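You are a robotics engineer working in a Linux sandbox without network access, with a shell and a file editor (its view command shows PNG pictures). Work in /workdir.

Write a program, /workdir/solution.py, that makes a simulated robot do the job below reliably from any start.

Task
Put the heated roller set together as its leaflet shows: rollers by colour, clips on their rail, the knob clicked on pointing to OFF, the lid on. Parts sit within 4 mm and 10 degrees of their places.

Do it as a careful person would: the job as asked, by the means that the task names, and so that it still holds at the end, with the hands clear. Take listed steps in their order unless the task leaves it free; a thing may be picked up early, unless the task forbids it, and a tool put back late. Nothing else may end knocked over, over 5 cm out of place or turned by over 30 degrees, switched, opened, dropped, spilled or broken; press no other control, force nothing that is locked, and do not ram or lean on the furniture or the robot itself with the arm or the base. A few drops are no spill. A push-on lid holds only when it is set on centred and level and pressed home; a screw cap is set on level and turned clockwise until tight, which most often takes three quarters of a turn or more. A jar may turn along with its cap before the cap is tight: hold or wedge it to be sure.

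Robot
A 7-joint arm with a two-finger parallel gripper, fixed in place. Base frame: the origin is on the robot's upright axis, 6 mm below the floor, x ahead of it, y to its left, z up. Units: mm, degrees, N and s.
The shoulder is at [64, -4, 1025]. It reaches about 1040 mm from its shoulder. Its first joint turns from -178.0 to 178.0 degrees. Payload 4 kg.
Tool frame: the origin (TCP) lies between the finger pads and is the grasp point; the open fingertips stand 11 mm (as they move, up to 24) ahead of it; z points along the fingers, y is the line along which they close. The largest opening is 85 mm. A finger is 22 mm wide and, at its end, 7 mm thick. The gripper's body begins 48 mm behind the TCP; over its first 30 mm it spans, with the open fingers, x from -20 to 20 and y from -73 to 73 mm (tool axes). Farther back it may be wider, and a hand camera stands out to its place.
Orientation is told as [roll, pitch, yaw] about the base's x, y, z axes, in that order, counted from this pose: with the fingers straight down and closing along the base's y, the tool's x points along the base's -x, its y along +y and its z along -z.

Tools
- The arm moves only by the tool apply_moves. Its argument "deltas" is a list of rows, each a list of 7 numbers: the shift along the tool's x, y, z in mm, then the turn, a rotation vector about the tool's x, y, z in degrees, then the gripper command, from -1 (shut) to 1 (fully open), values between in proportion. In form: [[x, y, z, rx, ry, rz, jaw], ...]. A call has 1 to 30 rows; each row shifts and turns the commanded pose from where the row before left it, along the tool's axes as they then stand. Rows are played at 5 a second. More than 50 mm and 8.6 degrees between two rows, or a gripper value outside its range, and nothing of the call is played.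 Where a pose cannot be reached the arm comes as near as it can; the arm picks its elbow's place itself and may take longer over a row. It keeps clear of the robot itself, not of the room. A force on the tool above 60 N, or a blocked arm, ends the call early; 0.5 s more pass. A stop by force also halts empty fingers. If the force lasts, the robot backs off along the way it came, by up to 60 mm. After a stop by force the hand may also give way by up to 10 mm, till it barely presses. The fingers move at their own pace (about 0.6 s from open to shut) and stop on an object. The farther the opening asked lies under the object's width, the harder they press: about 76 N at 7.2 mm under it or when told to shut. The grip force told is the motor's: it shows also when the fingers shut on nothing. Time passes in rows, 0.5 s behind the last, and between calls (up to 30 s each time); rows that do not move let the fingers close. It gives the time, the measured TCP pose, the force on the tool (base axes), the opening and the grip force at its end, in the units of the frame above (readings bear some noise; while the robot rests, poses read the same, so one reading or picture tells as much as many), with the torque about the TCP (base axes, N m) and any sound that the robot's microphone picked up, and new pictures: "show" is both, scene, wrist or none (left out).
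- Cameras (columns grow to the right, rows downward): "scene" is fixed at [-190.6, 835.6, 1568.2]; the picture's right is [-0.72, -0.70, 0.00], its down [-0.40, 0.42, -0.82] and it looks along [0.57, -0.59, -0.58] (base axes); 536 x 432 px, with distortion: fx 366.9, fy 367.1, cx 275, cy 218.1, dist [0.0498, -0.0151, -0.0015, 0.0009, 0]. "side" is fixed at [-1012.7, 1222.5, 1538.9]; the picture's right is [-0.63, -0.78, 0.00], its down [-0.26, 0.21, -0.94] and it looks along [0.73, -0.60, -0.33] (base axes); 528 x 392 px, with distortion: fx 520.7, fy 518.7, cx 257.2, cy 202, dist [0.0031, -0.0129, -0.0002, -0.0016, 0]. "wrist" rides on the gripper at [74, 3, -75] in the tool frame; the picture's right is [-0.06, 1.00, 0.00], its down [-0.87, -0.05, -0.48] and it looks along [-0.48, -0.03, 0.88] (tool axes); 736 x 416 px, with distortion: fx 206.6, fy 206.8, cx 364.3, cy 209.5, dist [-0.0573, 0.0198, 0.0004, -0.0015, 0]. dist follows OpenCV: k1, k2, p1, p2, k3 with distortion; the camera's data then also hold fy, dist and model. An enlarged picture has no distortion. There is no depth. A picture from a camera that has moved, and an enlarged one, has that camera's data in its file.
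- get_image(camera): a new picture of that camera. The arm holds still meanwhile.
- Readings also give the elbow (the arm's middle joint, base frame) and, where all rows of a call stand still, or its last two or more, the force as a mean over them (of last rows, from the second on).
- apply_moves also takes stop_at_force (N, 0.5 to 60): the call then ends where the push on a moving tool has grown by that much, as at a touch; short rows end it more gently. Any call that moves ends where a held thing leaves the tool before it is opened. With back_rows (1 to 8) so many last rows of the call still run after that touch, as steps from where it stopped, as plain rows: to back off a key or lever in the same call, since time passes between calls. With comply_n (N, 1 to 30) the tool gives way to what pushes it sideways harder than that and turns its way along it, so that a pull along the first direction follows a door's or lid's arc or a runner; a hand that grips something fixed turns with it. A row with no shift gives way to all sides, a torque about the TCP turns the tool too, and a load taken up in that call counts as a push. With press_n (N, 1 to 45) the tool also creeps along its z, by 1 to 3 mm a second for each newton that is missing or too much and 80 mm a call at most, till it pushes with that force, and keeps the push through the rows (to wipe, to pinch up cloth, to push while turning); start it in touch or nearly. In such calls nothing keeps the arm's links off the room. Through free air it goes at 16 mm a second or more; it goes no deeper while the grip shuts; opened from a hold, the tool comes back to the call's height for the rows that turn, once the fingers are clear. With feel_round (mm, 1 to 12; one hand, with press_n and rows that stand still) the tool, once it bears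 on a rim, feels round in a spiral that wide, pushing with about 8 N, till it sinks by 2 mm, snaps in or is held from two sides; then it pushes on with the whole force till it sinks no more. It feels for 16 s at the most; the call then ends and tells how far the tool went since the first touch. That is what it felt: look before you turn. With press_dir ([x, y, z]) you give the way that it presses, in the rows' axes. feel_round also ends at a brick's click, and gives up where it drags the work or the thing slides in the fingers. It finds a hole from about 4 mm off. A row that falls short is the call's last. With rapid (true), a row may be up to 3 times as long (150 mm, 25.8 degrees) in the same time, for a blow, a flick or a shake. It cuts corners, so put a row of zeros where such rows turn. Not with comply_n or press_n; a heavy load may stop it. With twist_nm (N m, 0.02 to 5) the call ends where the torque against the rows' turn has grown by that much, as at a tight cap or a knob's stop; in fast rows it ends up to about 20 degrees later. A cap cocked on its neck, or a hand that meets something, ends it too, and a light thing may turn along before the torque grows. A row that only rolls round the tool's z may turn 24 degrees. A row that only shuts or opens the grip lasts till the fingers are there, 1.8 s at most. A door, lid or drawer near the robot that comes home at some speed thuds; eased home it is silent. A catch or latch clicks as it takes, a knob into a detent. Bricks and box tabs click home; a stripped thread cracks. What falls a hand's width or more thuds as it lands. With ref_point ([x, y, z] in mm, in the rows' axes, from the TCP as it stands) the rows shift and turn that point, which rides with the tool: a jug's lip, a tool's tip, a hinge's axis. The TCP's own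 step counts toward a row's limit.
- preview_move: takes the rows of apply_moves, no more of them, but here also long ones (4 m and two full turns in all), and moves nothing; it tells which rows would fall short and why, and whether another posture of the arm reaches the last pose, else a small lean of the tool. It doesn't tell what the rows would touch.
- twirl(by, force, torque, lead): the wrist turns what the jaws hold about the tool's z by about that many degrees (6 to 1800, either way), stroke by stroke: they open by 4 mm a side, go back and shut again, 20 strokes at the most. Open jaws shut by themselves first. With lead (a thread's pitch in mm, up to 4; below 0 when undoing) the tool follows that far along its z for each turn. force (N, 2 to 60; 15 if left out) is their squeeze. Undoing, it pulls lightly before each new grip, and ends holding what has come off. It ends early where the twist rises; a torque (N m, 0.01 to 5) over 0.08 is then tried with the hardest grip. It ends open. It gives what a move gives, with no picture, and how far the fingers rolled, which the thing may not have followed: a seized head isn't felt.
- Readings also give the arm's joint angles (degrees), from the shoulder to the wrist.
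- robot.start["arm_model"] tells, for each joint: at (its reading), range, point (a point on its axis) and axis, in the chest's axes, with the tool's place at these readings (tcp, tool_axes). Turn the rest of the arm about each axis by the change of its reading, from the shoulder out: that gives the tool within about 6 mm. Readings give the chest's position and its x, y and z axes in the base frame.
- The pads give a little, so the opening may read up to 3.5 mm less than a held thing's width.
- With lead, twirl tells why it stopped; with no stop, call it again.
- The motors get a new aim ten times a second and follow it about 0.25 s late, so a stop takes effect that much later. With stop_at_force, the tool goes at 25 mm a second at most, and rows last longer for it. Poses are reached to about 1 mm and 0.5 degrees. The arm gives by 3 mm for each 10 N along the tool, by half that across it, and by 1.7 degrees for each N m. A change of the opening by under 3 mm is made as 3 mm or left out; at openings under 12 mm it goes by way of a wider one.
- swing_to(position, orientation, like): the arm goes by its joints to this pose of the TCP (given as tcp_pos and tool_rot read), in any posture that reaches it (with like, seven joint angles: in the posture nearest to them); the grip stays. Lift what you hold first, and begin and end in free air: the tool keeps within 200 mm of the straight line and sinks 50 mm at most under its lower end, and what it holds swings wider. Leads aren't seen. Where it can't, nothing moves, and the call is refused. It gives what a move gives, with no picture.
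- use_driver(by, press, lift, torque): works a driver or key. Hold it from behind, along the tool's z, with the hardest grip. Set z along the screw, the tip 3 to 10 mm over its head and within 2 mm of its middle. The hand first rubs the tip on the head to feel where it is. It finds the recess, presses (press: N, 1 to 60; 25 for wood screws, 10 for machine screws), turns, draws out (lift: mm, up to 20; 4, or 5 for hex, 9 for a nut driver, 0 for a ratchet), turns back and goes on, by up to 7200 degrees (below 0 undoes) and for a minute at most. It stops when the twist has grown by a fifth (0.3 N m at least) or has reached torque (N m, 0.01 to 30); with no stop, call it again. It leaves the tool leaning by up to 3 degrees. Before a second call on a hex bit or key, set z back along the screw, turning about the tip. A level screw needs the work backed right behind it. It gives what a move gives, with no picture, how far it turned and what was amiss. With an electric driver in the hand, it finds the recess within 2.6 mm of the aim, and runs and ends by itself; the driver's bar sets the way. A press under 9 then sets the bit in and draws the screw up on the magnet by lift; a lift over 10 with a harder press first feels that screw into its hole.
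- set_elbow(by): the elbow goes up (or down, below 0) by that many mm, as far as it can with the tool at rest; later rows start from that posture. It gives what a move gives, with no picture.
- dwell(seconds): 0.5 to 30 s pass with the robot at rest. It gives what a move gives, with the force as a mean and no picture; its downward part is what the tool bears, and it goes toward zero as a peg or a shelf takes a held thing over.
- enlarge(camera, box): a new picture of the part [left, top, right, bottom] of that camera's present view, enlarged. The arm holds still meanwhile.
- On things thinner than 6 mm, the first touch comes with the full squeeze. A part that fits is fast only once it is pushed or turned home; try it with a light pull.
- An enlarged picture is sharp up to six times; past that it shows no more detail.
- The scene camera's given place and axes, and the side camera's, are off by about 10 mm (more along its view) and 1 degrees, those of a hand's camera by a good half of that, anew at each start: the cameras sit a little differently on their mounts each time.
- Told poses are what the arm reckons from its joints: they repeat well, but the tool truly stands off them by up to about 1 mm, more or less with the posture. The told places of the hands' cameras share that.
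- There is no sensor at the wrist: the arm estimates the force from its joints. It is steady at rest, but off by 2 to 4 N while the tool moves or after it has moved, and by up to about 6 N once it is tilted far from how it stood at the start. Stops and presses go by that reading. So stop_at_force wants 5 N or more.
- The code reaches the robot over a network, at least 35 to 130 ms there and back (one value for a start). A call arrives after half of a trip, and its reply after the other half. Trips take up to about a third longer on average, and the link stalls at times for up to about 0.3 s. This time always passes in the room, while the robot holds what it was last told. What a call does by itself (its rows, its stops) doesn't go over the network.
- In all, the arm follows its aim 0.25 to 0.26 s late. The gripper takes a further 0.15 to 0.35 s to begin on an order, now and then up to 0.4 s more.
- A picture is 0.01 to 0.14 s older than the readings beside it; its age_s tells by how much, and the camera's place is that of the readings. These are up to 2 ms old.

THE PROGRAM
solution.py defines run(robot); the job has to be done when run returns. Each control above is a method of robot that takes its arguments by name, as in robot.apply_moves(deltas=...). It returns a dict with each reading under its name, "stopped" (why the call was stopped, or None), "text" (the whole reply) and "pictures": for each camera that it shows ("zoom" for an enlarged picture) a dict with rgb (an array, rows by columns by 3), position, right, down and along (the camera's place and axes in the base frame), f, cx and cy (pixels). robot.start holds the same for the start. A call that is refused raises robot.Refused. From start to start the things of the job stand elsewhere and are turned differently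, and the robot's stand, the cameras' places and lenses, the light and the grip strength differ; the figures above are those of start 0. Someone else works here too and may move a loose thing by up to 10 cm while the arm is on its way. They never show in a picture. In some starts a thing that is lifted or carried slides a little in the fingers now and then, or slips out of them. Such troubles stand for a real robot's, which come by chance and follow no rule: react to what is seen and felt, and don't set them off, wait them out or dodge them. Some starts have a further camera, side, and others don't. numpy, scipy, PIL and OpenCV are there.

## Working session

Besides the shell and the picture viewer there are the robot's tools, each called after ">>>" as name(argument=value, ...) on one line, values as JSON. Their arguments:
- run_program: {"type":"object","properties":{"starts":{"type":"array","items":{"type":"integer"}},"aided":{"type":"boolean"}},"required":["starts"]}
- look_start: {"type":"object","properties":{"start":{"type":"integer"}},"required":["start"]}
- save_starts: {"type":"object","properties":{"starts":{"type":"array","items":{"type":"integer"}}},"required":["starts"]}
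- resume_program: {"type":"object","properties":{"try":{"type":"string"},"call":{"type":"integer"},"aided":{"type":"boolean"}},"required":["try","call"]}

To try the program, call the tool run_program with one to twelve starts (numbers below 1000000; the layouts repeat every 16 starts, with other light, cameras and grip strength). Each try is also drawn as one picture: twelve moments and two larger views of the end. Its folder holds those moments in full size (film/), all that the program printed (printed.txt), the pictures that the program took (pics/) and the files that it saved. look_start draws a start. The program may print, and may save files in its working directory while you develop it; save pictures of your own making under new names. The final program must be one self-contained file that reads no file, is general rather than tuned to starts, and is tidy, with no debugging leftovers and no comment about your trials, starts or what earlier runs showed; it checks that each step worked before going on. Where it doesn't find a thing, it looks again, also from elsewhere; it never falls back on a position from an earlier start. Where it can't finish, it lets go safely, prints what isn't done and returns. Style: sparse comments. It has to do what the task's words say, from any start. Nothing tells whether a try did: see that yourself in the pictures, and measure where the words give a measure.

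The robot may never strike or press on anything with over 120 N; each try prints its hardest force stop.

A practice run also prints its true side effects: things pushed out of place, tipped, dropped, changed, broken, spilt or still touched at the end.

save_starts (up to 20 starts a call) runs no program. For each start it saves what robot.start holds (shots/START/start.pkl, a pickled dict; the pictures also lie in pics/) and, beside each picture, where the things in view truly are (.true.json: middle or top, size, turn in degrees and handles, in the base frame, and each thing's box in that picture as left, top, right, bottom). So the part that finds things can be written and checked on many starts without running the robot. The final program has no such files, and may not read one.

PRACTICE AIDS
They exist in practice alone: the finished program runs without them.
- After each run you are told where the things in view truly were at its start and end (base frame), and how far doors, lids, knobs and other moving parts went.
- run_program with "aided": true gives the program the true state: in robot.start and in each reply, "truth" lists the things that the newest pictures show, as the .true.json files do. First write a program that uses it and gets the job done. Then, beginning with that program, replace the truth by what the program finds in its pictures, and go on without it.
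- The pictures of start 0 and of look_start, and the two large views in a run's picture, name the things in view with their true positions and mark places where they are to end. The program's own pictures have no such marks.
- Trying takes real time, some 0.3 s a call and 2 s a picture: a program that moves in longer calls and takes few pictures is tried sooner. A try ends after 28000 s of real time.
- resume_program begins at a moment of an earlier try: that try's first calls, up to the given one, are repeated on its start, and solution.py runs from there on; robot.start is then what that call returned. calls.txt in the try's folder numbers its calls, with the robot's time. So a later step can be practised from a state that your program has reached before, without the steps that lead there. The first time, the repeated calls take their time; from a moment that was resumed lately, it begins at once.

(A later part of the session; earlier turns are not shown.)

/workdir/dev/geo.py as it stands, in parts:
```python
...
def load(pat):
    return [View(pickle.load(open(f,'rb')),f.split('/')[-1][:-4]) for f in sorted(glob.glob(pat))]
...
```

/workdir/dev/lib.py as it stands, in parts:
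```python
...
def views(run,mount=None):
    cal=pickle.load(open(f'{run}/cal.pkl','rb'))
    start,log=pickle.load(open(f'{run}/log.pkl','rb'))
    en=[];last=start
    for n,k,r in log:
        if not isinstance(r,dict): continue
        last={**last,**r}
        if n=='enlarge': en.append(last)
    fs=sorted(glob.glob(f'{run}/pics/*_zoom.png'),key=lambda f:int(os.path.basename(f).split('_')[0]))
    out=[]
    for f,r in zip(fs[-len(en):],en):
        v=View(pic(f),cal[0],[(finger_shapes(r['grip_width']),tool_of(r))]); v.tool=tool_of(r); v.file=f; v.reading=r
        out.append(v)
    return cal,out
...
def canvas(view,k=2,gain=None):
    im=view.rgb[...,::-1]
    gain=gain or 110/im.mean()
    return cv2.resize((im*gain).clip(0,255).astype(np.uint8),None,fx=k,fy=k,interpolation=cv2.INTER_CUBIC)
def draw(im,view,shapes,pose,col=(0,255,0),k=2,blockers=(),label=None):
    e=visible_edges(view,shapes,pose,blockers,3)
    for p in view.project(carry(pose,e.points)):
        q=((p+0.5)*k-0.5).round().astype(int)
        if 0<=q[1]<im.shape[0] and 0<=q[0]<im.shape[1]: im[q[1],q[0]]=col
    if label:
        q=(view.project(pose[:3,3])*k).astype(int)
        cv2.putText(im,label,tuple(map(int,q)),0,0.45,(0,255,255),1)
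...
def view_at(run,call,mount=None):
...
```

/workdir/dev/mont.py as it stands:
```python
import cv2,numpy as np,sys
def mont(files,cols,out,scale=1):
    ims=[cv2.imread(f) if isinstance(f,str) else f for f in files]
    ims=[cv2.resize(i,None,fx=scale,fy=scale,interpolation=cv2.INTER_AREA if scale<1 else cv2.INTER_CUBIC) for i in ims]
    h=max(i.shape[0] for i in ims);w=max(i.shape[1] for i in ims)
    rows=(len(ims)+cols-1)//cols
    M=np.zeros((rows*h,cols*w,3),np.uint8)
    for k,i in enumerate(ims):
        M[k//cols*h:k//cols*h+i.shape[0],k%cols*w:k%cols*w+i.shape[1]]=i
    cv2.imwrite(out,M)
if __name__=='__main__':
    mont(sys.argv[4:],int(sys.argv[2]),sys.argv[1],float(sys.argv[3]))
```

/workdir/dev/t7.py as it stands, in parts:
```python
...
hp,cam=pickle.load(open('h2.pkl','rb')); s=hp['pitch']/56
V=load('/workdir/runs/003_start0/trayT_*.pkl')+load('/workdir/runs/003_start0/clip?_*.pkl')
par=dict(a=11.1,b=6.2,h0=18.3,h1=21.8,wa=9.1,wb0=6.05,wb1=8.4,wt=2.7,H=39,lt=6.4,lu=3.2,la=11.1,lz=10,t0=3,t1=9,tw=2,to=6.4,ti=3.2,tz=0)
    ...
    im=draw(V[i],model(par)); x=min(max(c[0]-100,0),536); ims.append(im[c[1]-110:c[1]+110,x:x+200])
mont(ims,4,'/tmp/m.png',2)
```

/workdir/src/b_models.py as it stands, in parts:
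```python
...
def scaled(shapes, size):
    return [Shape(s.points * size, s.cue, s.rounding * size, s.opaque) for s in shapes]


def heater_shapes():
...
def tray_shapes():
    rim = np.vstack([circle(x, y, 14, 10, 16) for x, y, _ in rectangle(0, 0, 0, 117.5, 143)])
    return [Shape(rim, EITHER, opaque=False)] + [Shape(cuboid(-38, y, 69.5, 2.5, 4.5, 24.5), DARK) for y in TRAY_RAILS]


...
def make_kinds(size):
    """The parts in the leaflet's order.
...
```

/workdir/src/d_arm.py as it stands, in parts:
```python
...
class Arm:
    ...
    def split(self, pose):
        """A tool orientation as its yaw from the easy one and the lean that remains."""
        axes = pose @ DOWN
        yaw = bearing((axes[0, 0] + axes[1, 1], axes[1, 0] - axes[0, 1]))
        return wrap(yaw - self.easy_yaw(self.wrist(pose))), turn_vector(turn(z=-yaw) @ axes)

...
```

```bash
cd /workdir && for n in 2 3 5 6; do echo "== $n"; grep -h "TROUBLE\|CHECK clip\|CHECK knob\|CHECK lid\|pressed\|heard" runs/008_start$n/notes.txt | grep -v "could be found"| cut -c1-110; done; echo; awk -F'[][]' '$2>=196 && $2<=222' runs/008_start6/notes.txt | grep -v option | cut -c1-140
cat > dev/show.py <<'E'
exec(open('/workdir/dev/lib.py').read())
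# show.py cols scale run:call[,call] ...
cols,scale=int(sys.argv[1]),float(sys.argv[2]); ims=[]
for a in sys.argv[3:]:
    run,calls=a.split(':'); run='/workdir/runs/'+run.replace('_','_start')
    mount,heater,s=pickle.load(open(run+'/cal.pkl','rb')); fits=pickle.load(open(run+'/fits.pkl','rb'))
    M=[k.shapes for k in make_kinds(s)]+[scaled(heater_shapes(),s),scaled(tray_shapes(),s)]
    for c in calls.split(','):
        raw=c.endswith('r'); c=int(c.rstrip('r'))
        v=view_at(run,c); im=canvas(v,scale)
        for call,who,n,ext,guess,pose,sup in fits:
            if call==c and not raw:
                sh=min(M,key=lambda m:abs(m[0].extent-ext)+abs(len(m)-n))
                draw(im,v,sh,pose,k=scale)
        cv2.putText(im,f'{a.split(":")[0]}:{c}',(4,14),0,0.5,(0,255,255),1); ims.append(im)
mont(ims,cols,'/tmp/m.png')
E
python3 dev/show.py 2 1 008_1:270,272 008_6:207,211
```

```text
== 2
[198] CHECK clip <0.6 -0.3 -0.0 | 0.1 -0.0 0.3> 0.55
[212] CHECK clip <0.6 0.3 -0.0 | -0.2 -0.0 0.7> 0.62
[226] CHECK clip <0.1 -0.5 -0.1 | -0.4 -0.0 0.4> 0.37
[228] CHECK clip <1.4 -0.1 -0.0 | -0.0 0.0 -0.3> 0.94
[242] CHECK clip <0.6 -0.1 -0.0 | -0.3 -0.0 -0.1> 0.28
[244] CHECK clip <0.1 0.7 -0.0 | -0.0 -0.0 -5.3> 0.21
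[246] CHECK clip <1.9 0.8 0.0 | -0.0 0.0 0.1> 0.25
[246] TROUBLE the clip is not seen on its seat <279.4 364.0 845.1 | -64.2 -152.7 -8.9> 20.10
[260] CHECK clip <0.9 -0.2 0.0 | -0.1 0.1 0.4> 0.63
[274] CHECK clip <-0.2 0.3 -0.0 | -0.4 0.0 0.5> 0.57
== 3
[199] CHECK clip <0.4 0.7 -0.0 | -0.0 -0.0 -1.0> 0.60
[213] CHECK clip <-0.2 -0.6 -0.0 | -0.2 -0.0 -0.0> 0.21
[215] CHECK clip <0.1 1.0 -0.0 | 0.1 -0.0 -0.7> 0.38
[217] CHECK clip <-0.7 0.8 -0.0 | 0.1 0.0 0.7> 0.40
[217] TROUBLE the clip is not seen on its seat <293.0 424.3 871.2 | -61.2 -154.2 -8.1> 20.50
[240] TROUBLE the clip would not go onto its seat <256.3 460.0 781.0 | -164.4 -73.0 -0.6> 16.50
[241]   ! apply_moves [405.6, 329.3, 761.8] [-0.4, 1.4, 1.3] 16.50 ['heard: thud']
[259] CHECK clip <1.2 -0.6 -0.1 | -0.2 0.0 -0.8> 0.68
[273] CHECK clip <0.9 0.2 0.1 | 0.2 0.0 -0.6> 0.57
[287] CHECK clip <1.2 -0.4 -0.1 | -0.2 0.1 -0.3> 0.62
[310] TROUBLE the clip would not go onto its seat <308.1 376.9 788.3 | -148.6 -64.5 -42.1> 16.50
[329] CHECK clip <0.5 0.2 -0.1 | -0.2 -0.0 0.3> 0.72
== 5
[226] CHECK clip <0.7 0.2 -0.1 | 0.0 -0.0 -0.7> 0.73
[240] CHECK clip <0.8 -0.5 -0.2 | -0.2 0.1 -0.9> 0.71
[254] CHECK clip <0.9 0.5 -0.2 | -0.3 0.1 -1.9> 0.74
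[268] CHECK clip <0.7 0.6 -0.1 | -0.1 0.1 0.2> 0.66
[282] CHECK clip <0.5 -0.2 -0.2 | -0.3 0.1 -1.9> 0.74
[297] CHECK clip <0.7 -0.3 -0.1 | 0.0 0.0 -1.5> 0.68
[310] pressed 1.77 [-0.7, 1.2, 2.5]
[311] pressed 1.77 [-0.3, 0.7, 3.1]
[312]   ! apply_moves [386.4, 334.9, 749.5] [-1.9, 1.3, 1.8] 25.20 ['heard: snap', "stopped in row 15: the for
[312] pressed -4.43 [-1.9, 1.3, 1.8]
[315] CHECK knob <-0.3 0.2 0.3 | -0.0 0.0 0.6> 0.83
[330] CHECK lid <0.3 0.6 0.2 | -0.1 -0.1 -0.1> 0.64
== 6
[198] CHECK clip <-0.0 0.8 -0.0 | -0.0 -0.1 -0.2> 0.66
[221] TROUBLE the clip would not go onto its seat <202.1 538.6 840.6 | -158.3 -79.5 -7.6> 17.90
[241] CHECK clip <0.9 0.2 -0.2 | -0.4 -0.0 -0.1> 0.78
[255] CHECK clip <0.4 -0.9 -0.0 | -0.2 0.0 0.5> 0.25
[257] CHECK clip <-0.1 1.2 -0.0 | 0.0 0.0 1.0> 0.40
[259] CHECK clip <0.9 1.0 0.0 | -0.0 -0.0 0.4> 0.36
[259] TROUBLE the clip is not seen on its seat <267.0 490.9 934.2 | -54.5 -156.6 -7.1> 21.30
[274] CHECK clip <0.4 -0.6 -0.0 | -0.2 -0.1 -1.0> 0.44
[276] CHECK clip <0.3 -0.5 -0.0 | -0.1 -0.0 -0.6> 0.90
[290] CHECK clip <1.0 -0.6 -0.0 | -0.1 -0.1 -0.2> 0.67
[304] CHECK clip <1.0 0.4 -0.1 | -0.4 -0.0 1.0> 0.78

[198] CHECK clip <-0.0 0.8 -0.0 | -0.0 -0.1 -0.2> 0.66
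[200] found clip 0.81 0.80 0.79 0.79 0.77
[200] tray <0.8 0.6 0.1 | -0.0 -0.0 -0.2> 0.61
[202] hover <0.2 -0.1 0.3 | -0.0 -0.0 -0.8> 0.52 z -42.42
[204] gripped <0.2 -0.3 -0.1 | -0.0 -0.0 0.1> -0.18 41.00 [52.5, 39.4, 17.4, 102.7, -17.0, 40.4, 21.9]
[207] in hand <-1.0 -0.7 -0.0 | 0.0 0.2 -0.3> 0.55 foot <0.7 0.9 0.0 | -0.2 -0.0 0.3>
[207] heater <-0.4 0.4 0.2 | -0.0 0.0 0.1> 0.89
[209]   ! apply_moves [205.9, 544.8, 858.8] [-1.8, -0.8, -1.9] 17.90 ["stopped in row 6: the force on the tool changed by as much as was ask
[209] inserted False gap 15.52 <0.7 -0.7 -15.5 | -0.2 0.1 -0.1> [-1.8, -0.8, -1.9]
[211] in hand <-0.2 -0.5 -0.0 | 0.0 -0.1 0.2> 0.56 foot <0.5 0.2 0.0 | 0.1 -0.0 -0.2>
[211] heater <0.1 -0.0 -0.1 | 0.0 -0.0 -0.0> 0.87
[213]   ! apply_moves [206.6, 544.8, 858.6] [-3.8, 2.7, 0.1] 17.90 ["stopped in row 7: the force on the tool changed by as much as was asked
[213] inserted False gap 15.38 <1.0 -0.6 -15.4 | -0.2 -0.0 0.1> [-3.8, 2.7, 0.1]
[215] SLID 0.53 0.64
[215] in hand <6.3 0.1 -6.3 | -0.0 -5.4 -0.0> 0.64 foot <-0.1 -2.7 6.6 | 5.4 0.0 0.0>
[215] heater <0.1 -0.2 -0.1 | 0.0 -0.0 0.0> 0.87
[217] inserted True gap 4.26 <0.7 0.1 -4.2 | 0.1 0.1 -0.0> [-2.9, -4.5, 10.2]
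[219] in hand <0.5 0.3 0.0 | 0.0 -0.0 0.3> 0.62 foot <-0.4 -0.5 0.0 | 0.0 -0.0 -0.3>
[219] heater <0.2 0.2 -0.1 | -0.0 -0.0 -0.0> 0.89
[221] inserted True gap 4.48 <2.9 -0.3 -4.2 | 0.2 0.3 0.3> [0.7, 2.4, 8.8]
[221] TROUBLE the clip would not go onto its seat <202.1 538.6 840.6 | -158.3 -79.5 -7.6> 17.90
```

View /tmp/m.png

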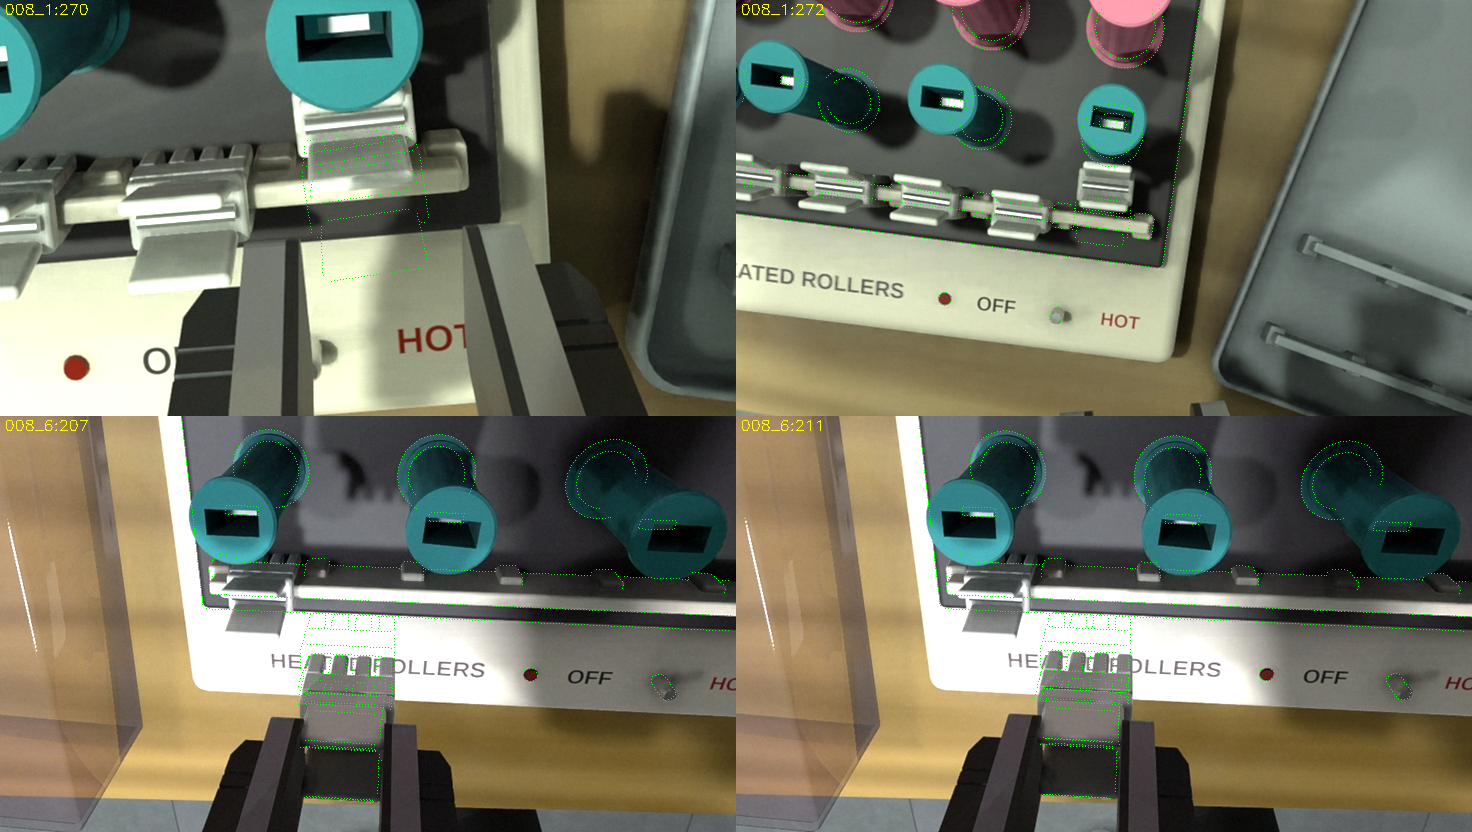

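```bash
cd /workdir && cat src/a_geometry.py src/b_models.py
```

```text
"""Puts the heated roller set together: rollers by colour, clips, knob, lid.

Every thing is found by fitting the edges of a small 3D model to pictures of the hand camera.
The heater's rings serve to calibrate that camera and to measure the size of the set.
"""
from collections import namedtuple

import cv2
import numpy as np
from numpy.linalg import inv, norm
from scipy import ndimage
from scipy.optimize import least_squares
from scipy.spatial import ConvexHull
from scipy.spatial.transform import Rotation


class Trouble(Exception):
    """A step did not work."""


class Dropped(Trouble):
    """The held part has left the fingers."""


# ---------------------------------------------------------------- poses (4 x 4, mm, degrees)

def frame(axes, origin=(0, 0, 0)):
    pose = np.eye(4)
    pose[:3, :3], pose[:3, 3] = axes, origin
    return pose


def shift(x=0.0, y=0.0, z=0.0):
    return frame(np.eye(3), (x, y, z))


def turn(x=0.0, y=0.0, z=0.0):
    return frame(cv2.Rodrigues(np.radians([x, y, z]))[0])


def spun(pose, yaw):
    return frame((turn(z=yaw) @ pose)[:3, :3], pose[:3, 3])


def raised(pose, height):
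    return shift(z=height - pose[2, 3]) @ pose


def carry(pose, points):
    return np.asarray(points, float) @ pose[:3, :3].T + pose[:3, 3]


def turn_vector(pose):
    return Rotation.from_matrix(pose[:3, :3]).as_rotvec(degrees=True)


def bearing(vector):
    return float(np.degrees(np.arctan2(vector[1], vector[0])))


def wrap(angle, period=360):
    return (angle + period / 2) % period - period / 2


def unit(vectors):
    return vectors / np.maximum(norm(vectors, axis=-1, keepdims=True), 1e-9)


def tilt(pose):
    return float(np.degrees(np.arccos(np.clip(pose[2, 2], -1, 1))))


def grid(span, step, axes=((1, 0, 0), (0, 1, 0))):
    ticks = np.arange(-round(span / step), round(span / step) + 1) * step
    return np.stack(np.meshgrid(*[ticks] * len(axes)), -1).reshape(-1, len(axes)) @ np.array(axes, float)


DOWN = frame(np.diag([-1.0, 1.0, -1.0]))


def hand_pose(position, yaw, lean=0.0):
    return shift(*position) @ turn(z=yaw) @ turn(y=lean) @ DOWN


# ---------------------------------------------------------------- models, at the set's nominal size

# A cue weighs log R, G, B so that the inside of an outline scores higher than the outside.
LIGHT = (1 / 3, 1 / 3, 1 / 3)
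DARK = (-1 / 3, -1 / 3, -1 / 3)
EITHER = (0.0, 0.0, 0.0)

Row = namedtuple('Row', 'name cue hue y radius slot')
ROWS = (Row('purple roller', (0.2, -1.0, 0.8), 60, 52, 18.0, (12.0, 4.5)),
        Row('pink roller', (0.5, -1.0, 0.5), 28, 0, 14.5, (9.0, 4.0)),
        Row('teal roller', (-1.0, 0.5, 0.5), 182, -44, 11.5, (7.0, 3.5)))
POST_X = (-84, -28, 28, 84)
BAY_X = (-85, -51, -17, 17, 51, 85)
RAIL_Y, DECK_Y, SHAFT, TRAY_RAILS = -80, -9.25, (69.6, -125), (-72, -120)
POST_Z, RAIL_Z, SHAFT_Z, PANEL_Z, TRAY_Z, TABLE_Z = 47, 20, 2, -8.5, -42.2, -46.7
ROLLER_HEIGHT, CLIP_HEIGHT, KNOB_HEIGHT, KNOB_RADIUS, LID_HEIGHT, HANDLE_TOP = 59.8, 39.3, 16, 13.5, 74.7, 98.6


def circle(x, y, z, radius, corners=48):
    angles = np.arange(corners) * 2 * np.pi / corners
    return np.stack([x + radius * np.cos(angles), y + radius * np.sin(angles), np.full(corners, z)], 1)


def cylinder(x, y, radius, low, high):
    return np.vstack([circle(x, y, low, radius), circle(x, y, high, radius)])


def rectangle(x, y, z, a, b):
    return np.array([[x - a, y - b, z], [x + a, y - b, z], [x + a, y + b, z], [x - a, y + b, z]], float)


def cuboid(x, y, a, b, low, high, rounding=0.0):
    a, b = a - rounding, b - rounding
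    return np.vstack([rectangle(x, y, low + rounding / 2, a, b), rectangle(x, y, high - rounding, a, b)])


class Shape:
    """A convex hull with rounded edges. With a cue its outline is sought; if opaque it hides others."""

    def __init__(self, points, cue=None, rounding=0.0, opaque=True):
        self.points, self.cue, self.rounding, self.opaque = points, cue, rounding, opaque
        self.middle = points.mean(0)
        self.extent = norm(points - self.middle, axis=1).max() + rounding
        if opaque:
            self.planes = np.unique(ConvexHull(points).equations.round(5), axis=0)

    def hides(self, eye, points):
        lengths = norm(points - eye, axis=1)
        rays = (points - eye) / lengths[:, None]
        offset = self.middle - eye
        hidden = offset @ offset - (rays @ offset) ** 2 < self.extent ** 2
        if hidden.any():
            slopes = rays[hidden] @ self.planes[:, :3].T + 1e-12
            crossing = (self.rounding - self.planes[:, :3] @ eye - self.planes[:, 3]) / slopes
            enter = np.where(slopes < 0, crossing, 0).max(1)
            leave = np.where(slopes > 0, crossing, np.inf).min(1)
            hidden[hidden] = enter < np.minimum(leave, lengths[hidden] - 1.2)
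        return hidden


def scaled(shapes, size):
    return [Shape(s.points * size, s.cue, s.rounding * size, s.opaque) for s in shapes]


def heater_shapes():
    shapes = [Shape(cuboid(0, DECK_Y, 113.3, 88.6, PANEL_Z, 0, 1.2), DARK, 1.2, opaque=False),
              Shape(cuboid(0, RAIL_Y, 103.9, 2.45, 0, RAIL_Z - 0.3, 0.8), LIGHT, 0.8),
              Shape(cylinder(*SHAFT, 2.85, PANEL_Z, SHAFT_Z), EITHER),
              Shape(cylinder(18, SHAFT[1], 2.8, PANEL_Z, PANEL_Z + 1.2), DARK, opaque=False)]
    shapes += [Shape(cuboid(34 * i, RAIL_Y, 3.85, 5, 0, 11.8, 0.8), LIGHT, 0.8) for i in range(-3, 4)]
    for row in ROWS:
        a, b = row.slot[0] - 0.6, row.slot[1] - 0.5
        for x in POST_X:
            tip = rectangle(x, row.y, POST_Z - 0.2, a - 1.75, b - 1.75)
            shapes += [Shape(circle(x, row.y, 0, row.radius + 1.5), row.cue, opaque=False),
                       Shape(circle(x, row.y, 0, row.radius - 2.15), tuple(-c for c in row.cue), opaque=False),
                       Shape(np.vstack([cuboid(x, row.y, a, b, 0, POST_Z - 5.4), tip])),
                       Shape(tip, LIGHT, opaque=False)]
    return shapes


def roller_shapes(row):
    radius, top = row.radius - 0.1, ROLLER_HEIGHT
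    slots = [Shape(rectangle(0, 0, z, row.slot[0] - 0.05, row.slot[1] - 0.05), DARK, opaque=False) for z in (0, top)]
    return [Shape(cylinder(0, 0, radius, top - 4, top), row.cue), Shape(cylinder(0, 0, radius, 0, 4), row.cue),
            Shape(cylinder(0, 0, radius - 1.2, 3, top - 3), row.cue), *slots]


def clip_shapes():
    shapes = [Shape(cuboid(0, 0, 11, 6.5, 18.3, 22.3, 0.7), LIGHT, 0.7)]
    for side in (-1, 1):
        wing = [rectangle(0, side * y, z, 8, 0.36) for y, z in ((4.75, 22.3), (7, CLIP_HEIGHT - 1))]
        shapes += [Shape(np.vstack(wing), LIGHT, 1.0), Shape(cuboid(0, side * 4.8, 11, 1.75, 9.9, 18.3, 0.6), LIGHT, 0.6)]
        shapes += [Shape(cuboid(x, side * 4.8, 2, 1.7, 0.4, 11, 0.6), LIGHT, 0.6) for x in (-9, -3, 3, 9)]
    return shapes


def knob_shapes():
    body = np.vstack([cylinder(0, 0, KNOB_RADIUS, 0, KNOB_HEIGHT - 1), circle(0, 0, KNOB_HEIGHT, KNOB_RADIUS - 1)])
    return [Shape(body, DARK), Shape(cuboid(7.9, 0, 5.2, 1.2, KNOB_HEIGHT, KNOB_HEIGHT + 0.6), LIGHT, opaque=False)]


def tray_shapes():
    rim = np.vstack([circle(x, y, 14, 10, 16) for x, y, _ in rectangle(0, 0, 0, 117.5, 143)])
    return [Shape(rim, EITHER, opaque=False)] + [Shape(cuboid(-38, y, 69.5, 2.5, 4.5, 24.5), DARK) for y in TRAY_RAILS]


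def tray_walls():
    walls = ((0, 151, 127.5, 2), (0, -151, 127.5, 2), (125.5, 0, 2, 153), (-125.5, 0, 2, 153))
    return [Shape(cuboid(0, 0, 127, 153, 0, TRAY_Z - TABLE_Z - 1))] + [Shape(cuboid(*wall, 0, 14)) for wall in walls]


def lid_shapes():
    return [Shape(cuboid(0, 0, 118, 93, 0, LID_HEIGHT), DARK, opaque=False),
            Shape(rectangle(0, 0, 0, 115.8, 90.8), LIGHT, opaque=False),
            Shape(cuboid(0, 0, 34.3, 8.25, LID_HEIGHT, HANDLE_TOP, 3), EITHER, 3)]


APPROACH, RELEASE = 8, 3.5  # how much wider than a part the fingers open to take it and to let it go
Kind = namedtuple('Kind', 'name shapes top height radius period width depths grip_yaws squeeze seats entry')


def make_kinds(size):
    """The parts in the leaflet's order.

    top: two figures on the part's top; period: its symmetry; width, depths, grip_yaws, squeeze: how it may be gripped;
    seats: its places in the heater's frame; entry: how far over its seat it begins to slide on.
    """
    def kind(name, shapes, top, height, radius, period, width, depths, grip_yaws, squeeze, seats, entry):
        top = [Shape(points, cue, opaque=False) for points, cue in top]
        seats = [frame(seat[:3, :3], size * seat[:3, 3]) for seat in seats]
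        return Kind(name, scaled(shapes, size), scaled(top, size), size * height, size * radius, period,
                    size * width, depths, grip_yaws, squeeze, seats, size * entry)

    anywhere = range(0, 360, 15)
    rollers = [kind(row.name, roller_shapes(row),
                    [(circle(0, 0, 0, row.radius), np.add(row.cue, 0.12)), (rectangle(0, 0, 0, *row.slot), DARK)],
                    ROLLER_HEIGHT, row.radius, 180, 2 * row.radius, (16, 11), anywhere, 5.5,
                    [shift(x, row.y) for x in POST_X], POST_Z) for row in ROWS]
    clip = kind('clip', clip_shapes(), [(rectangle(0, y, 0, 9, 1.4), LIGHT) for y in (-7, 7)],
                CLIP_HEIGHT, 12, 180, 18, (11, 8, 6), (90, 270), 5,
                [shift(x, RAIL_Y, 2) for x in BAY_X], RAIL_Z - 2)
    knob = kind('knob', knob_shapes(), [(circle(0, 0, 0, KNOB_RADIUS), DARK), (rectangle(7.9, 0, 0, 5.2, 1.3), LIGHT)],
                KNOB_HEIGHT, KNOB_RADIUS, 360, 2 * KNOB_RADIUS, (10, 8), anywhere, 9,
                [shift(*SHAFT, PANEL_Z + 0.5) @ turn(z=180)], SHAFT_Z - PANEL_Z)
    lid = kind('lid', lid_shapes(), [], HANDLE_TOP, 150, 180, 17.7, (15, 10), (0, 180), 9,
               [shift(0, DECK_Y, PANEL_Z)], -PANEL_Z)
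    return [*rollers, clip, knob, lid]


def fingertip(opening):
    """How far the fingertips stand ahead of the TCP."""
    return float(np.sqrt(57.15 ** 2 - (opening / 2 - 5.4) ** 2)) - 33.0


def finger_sections(opening):
    """Cross sections of the fingers, from the tip back: pad, its backing, linkage."""
    tip = fingertip(opening)
    pieces = (((0, 11, 7), (38, 11, 7)), ((4, 7, 8), (9, 7, 14.5), (33, 7, 14.5)), ((33, 9, 14.5), (52, 14, 31), (70, 19, 34)))
    return [[rectangle(0, side * (opening + thick) / 2, tip - back, half, thick / 2) for back, half, thick in piece]
            for side in (-1, 1) for piece in pieces]


def finger_shapes(opening):
    return [Shape(np.vstack(piece), rounding=0.3) for piece in finger_sections(opening)]


def hand_points(opening):
    """Points on the fingers, closest at their tips, and on the gripper's body and camera."""
    points = [cuboid(0, 0, 20, 73, -78, -48), cylinder(0, 0, 45, -140, -80), cuboid(74, 0, 22, 30, -100, -62)]
    for piece in finger_sections(opening):
        for low, high in zip(piece, piece[1:]):
            for ring in (low + share * (high - low) for share in (0, 0.25, 0.6)):
                points += [ring + share * (np.roll(ring, 1, 0) - ring) for share in (0, 0.25, 0.5, 0.75)]
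    return np.vstack(points)


def clearances(points, poses, models):
    """For each of the poses, how near these points come to any of the models (10 mm at the most)."""
    clouds = np.array([carry(pose, points) for pose in poses], np.float32)
    gaps = np.full(clouds.shape[:2], 10.0)
    for shapes, pose in models:
        local = carry(inv(pose), clouds)
        for shape in (s for s in shapes if s.opaque):
            low, high = shape.points.min(0), shape.points.max(0)
            near = (abs(local - (low + high) / 2) < (high - low) / 2 + 10).all(-1)
            heights = local[near] @ shape.planes[:, :3].T + shape.planes[:, 3]
            gaps[near] = np.minimum(gaps[near], heights.max(1) - shape.rounding)
    return gaps.min(1)
```

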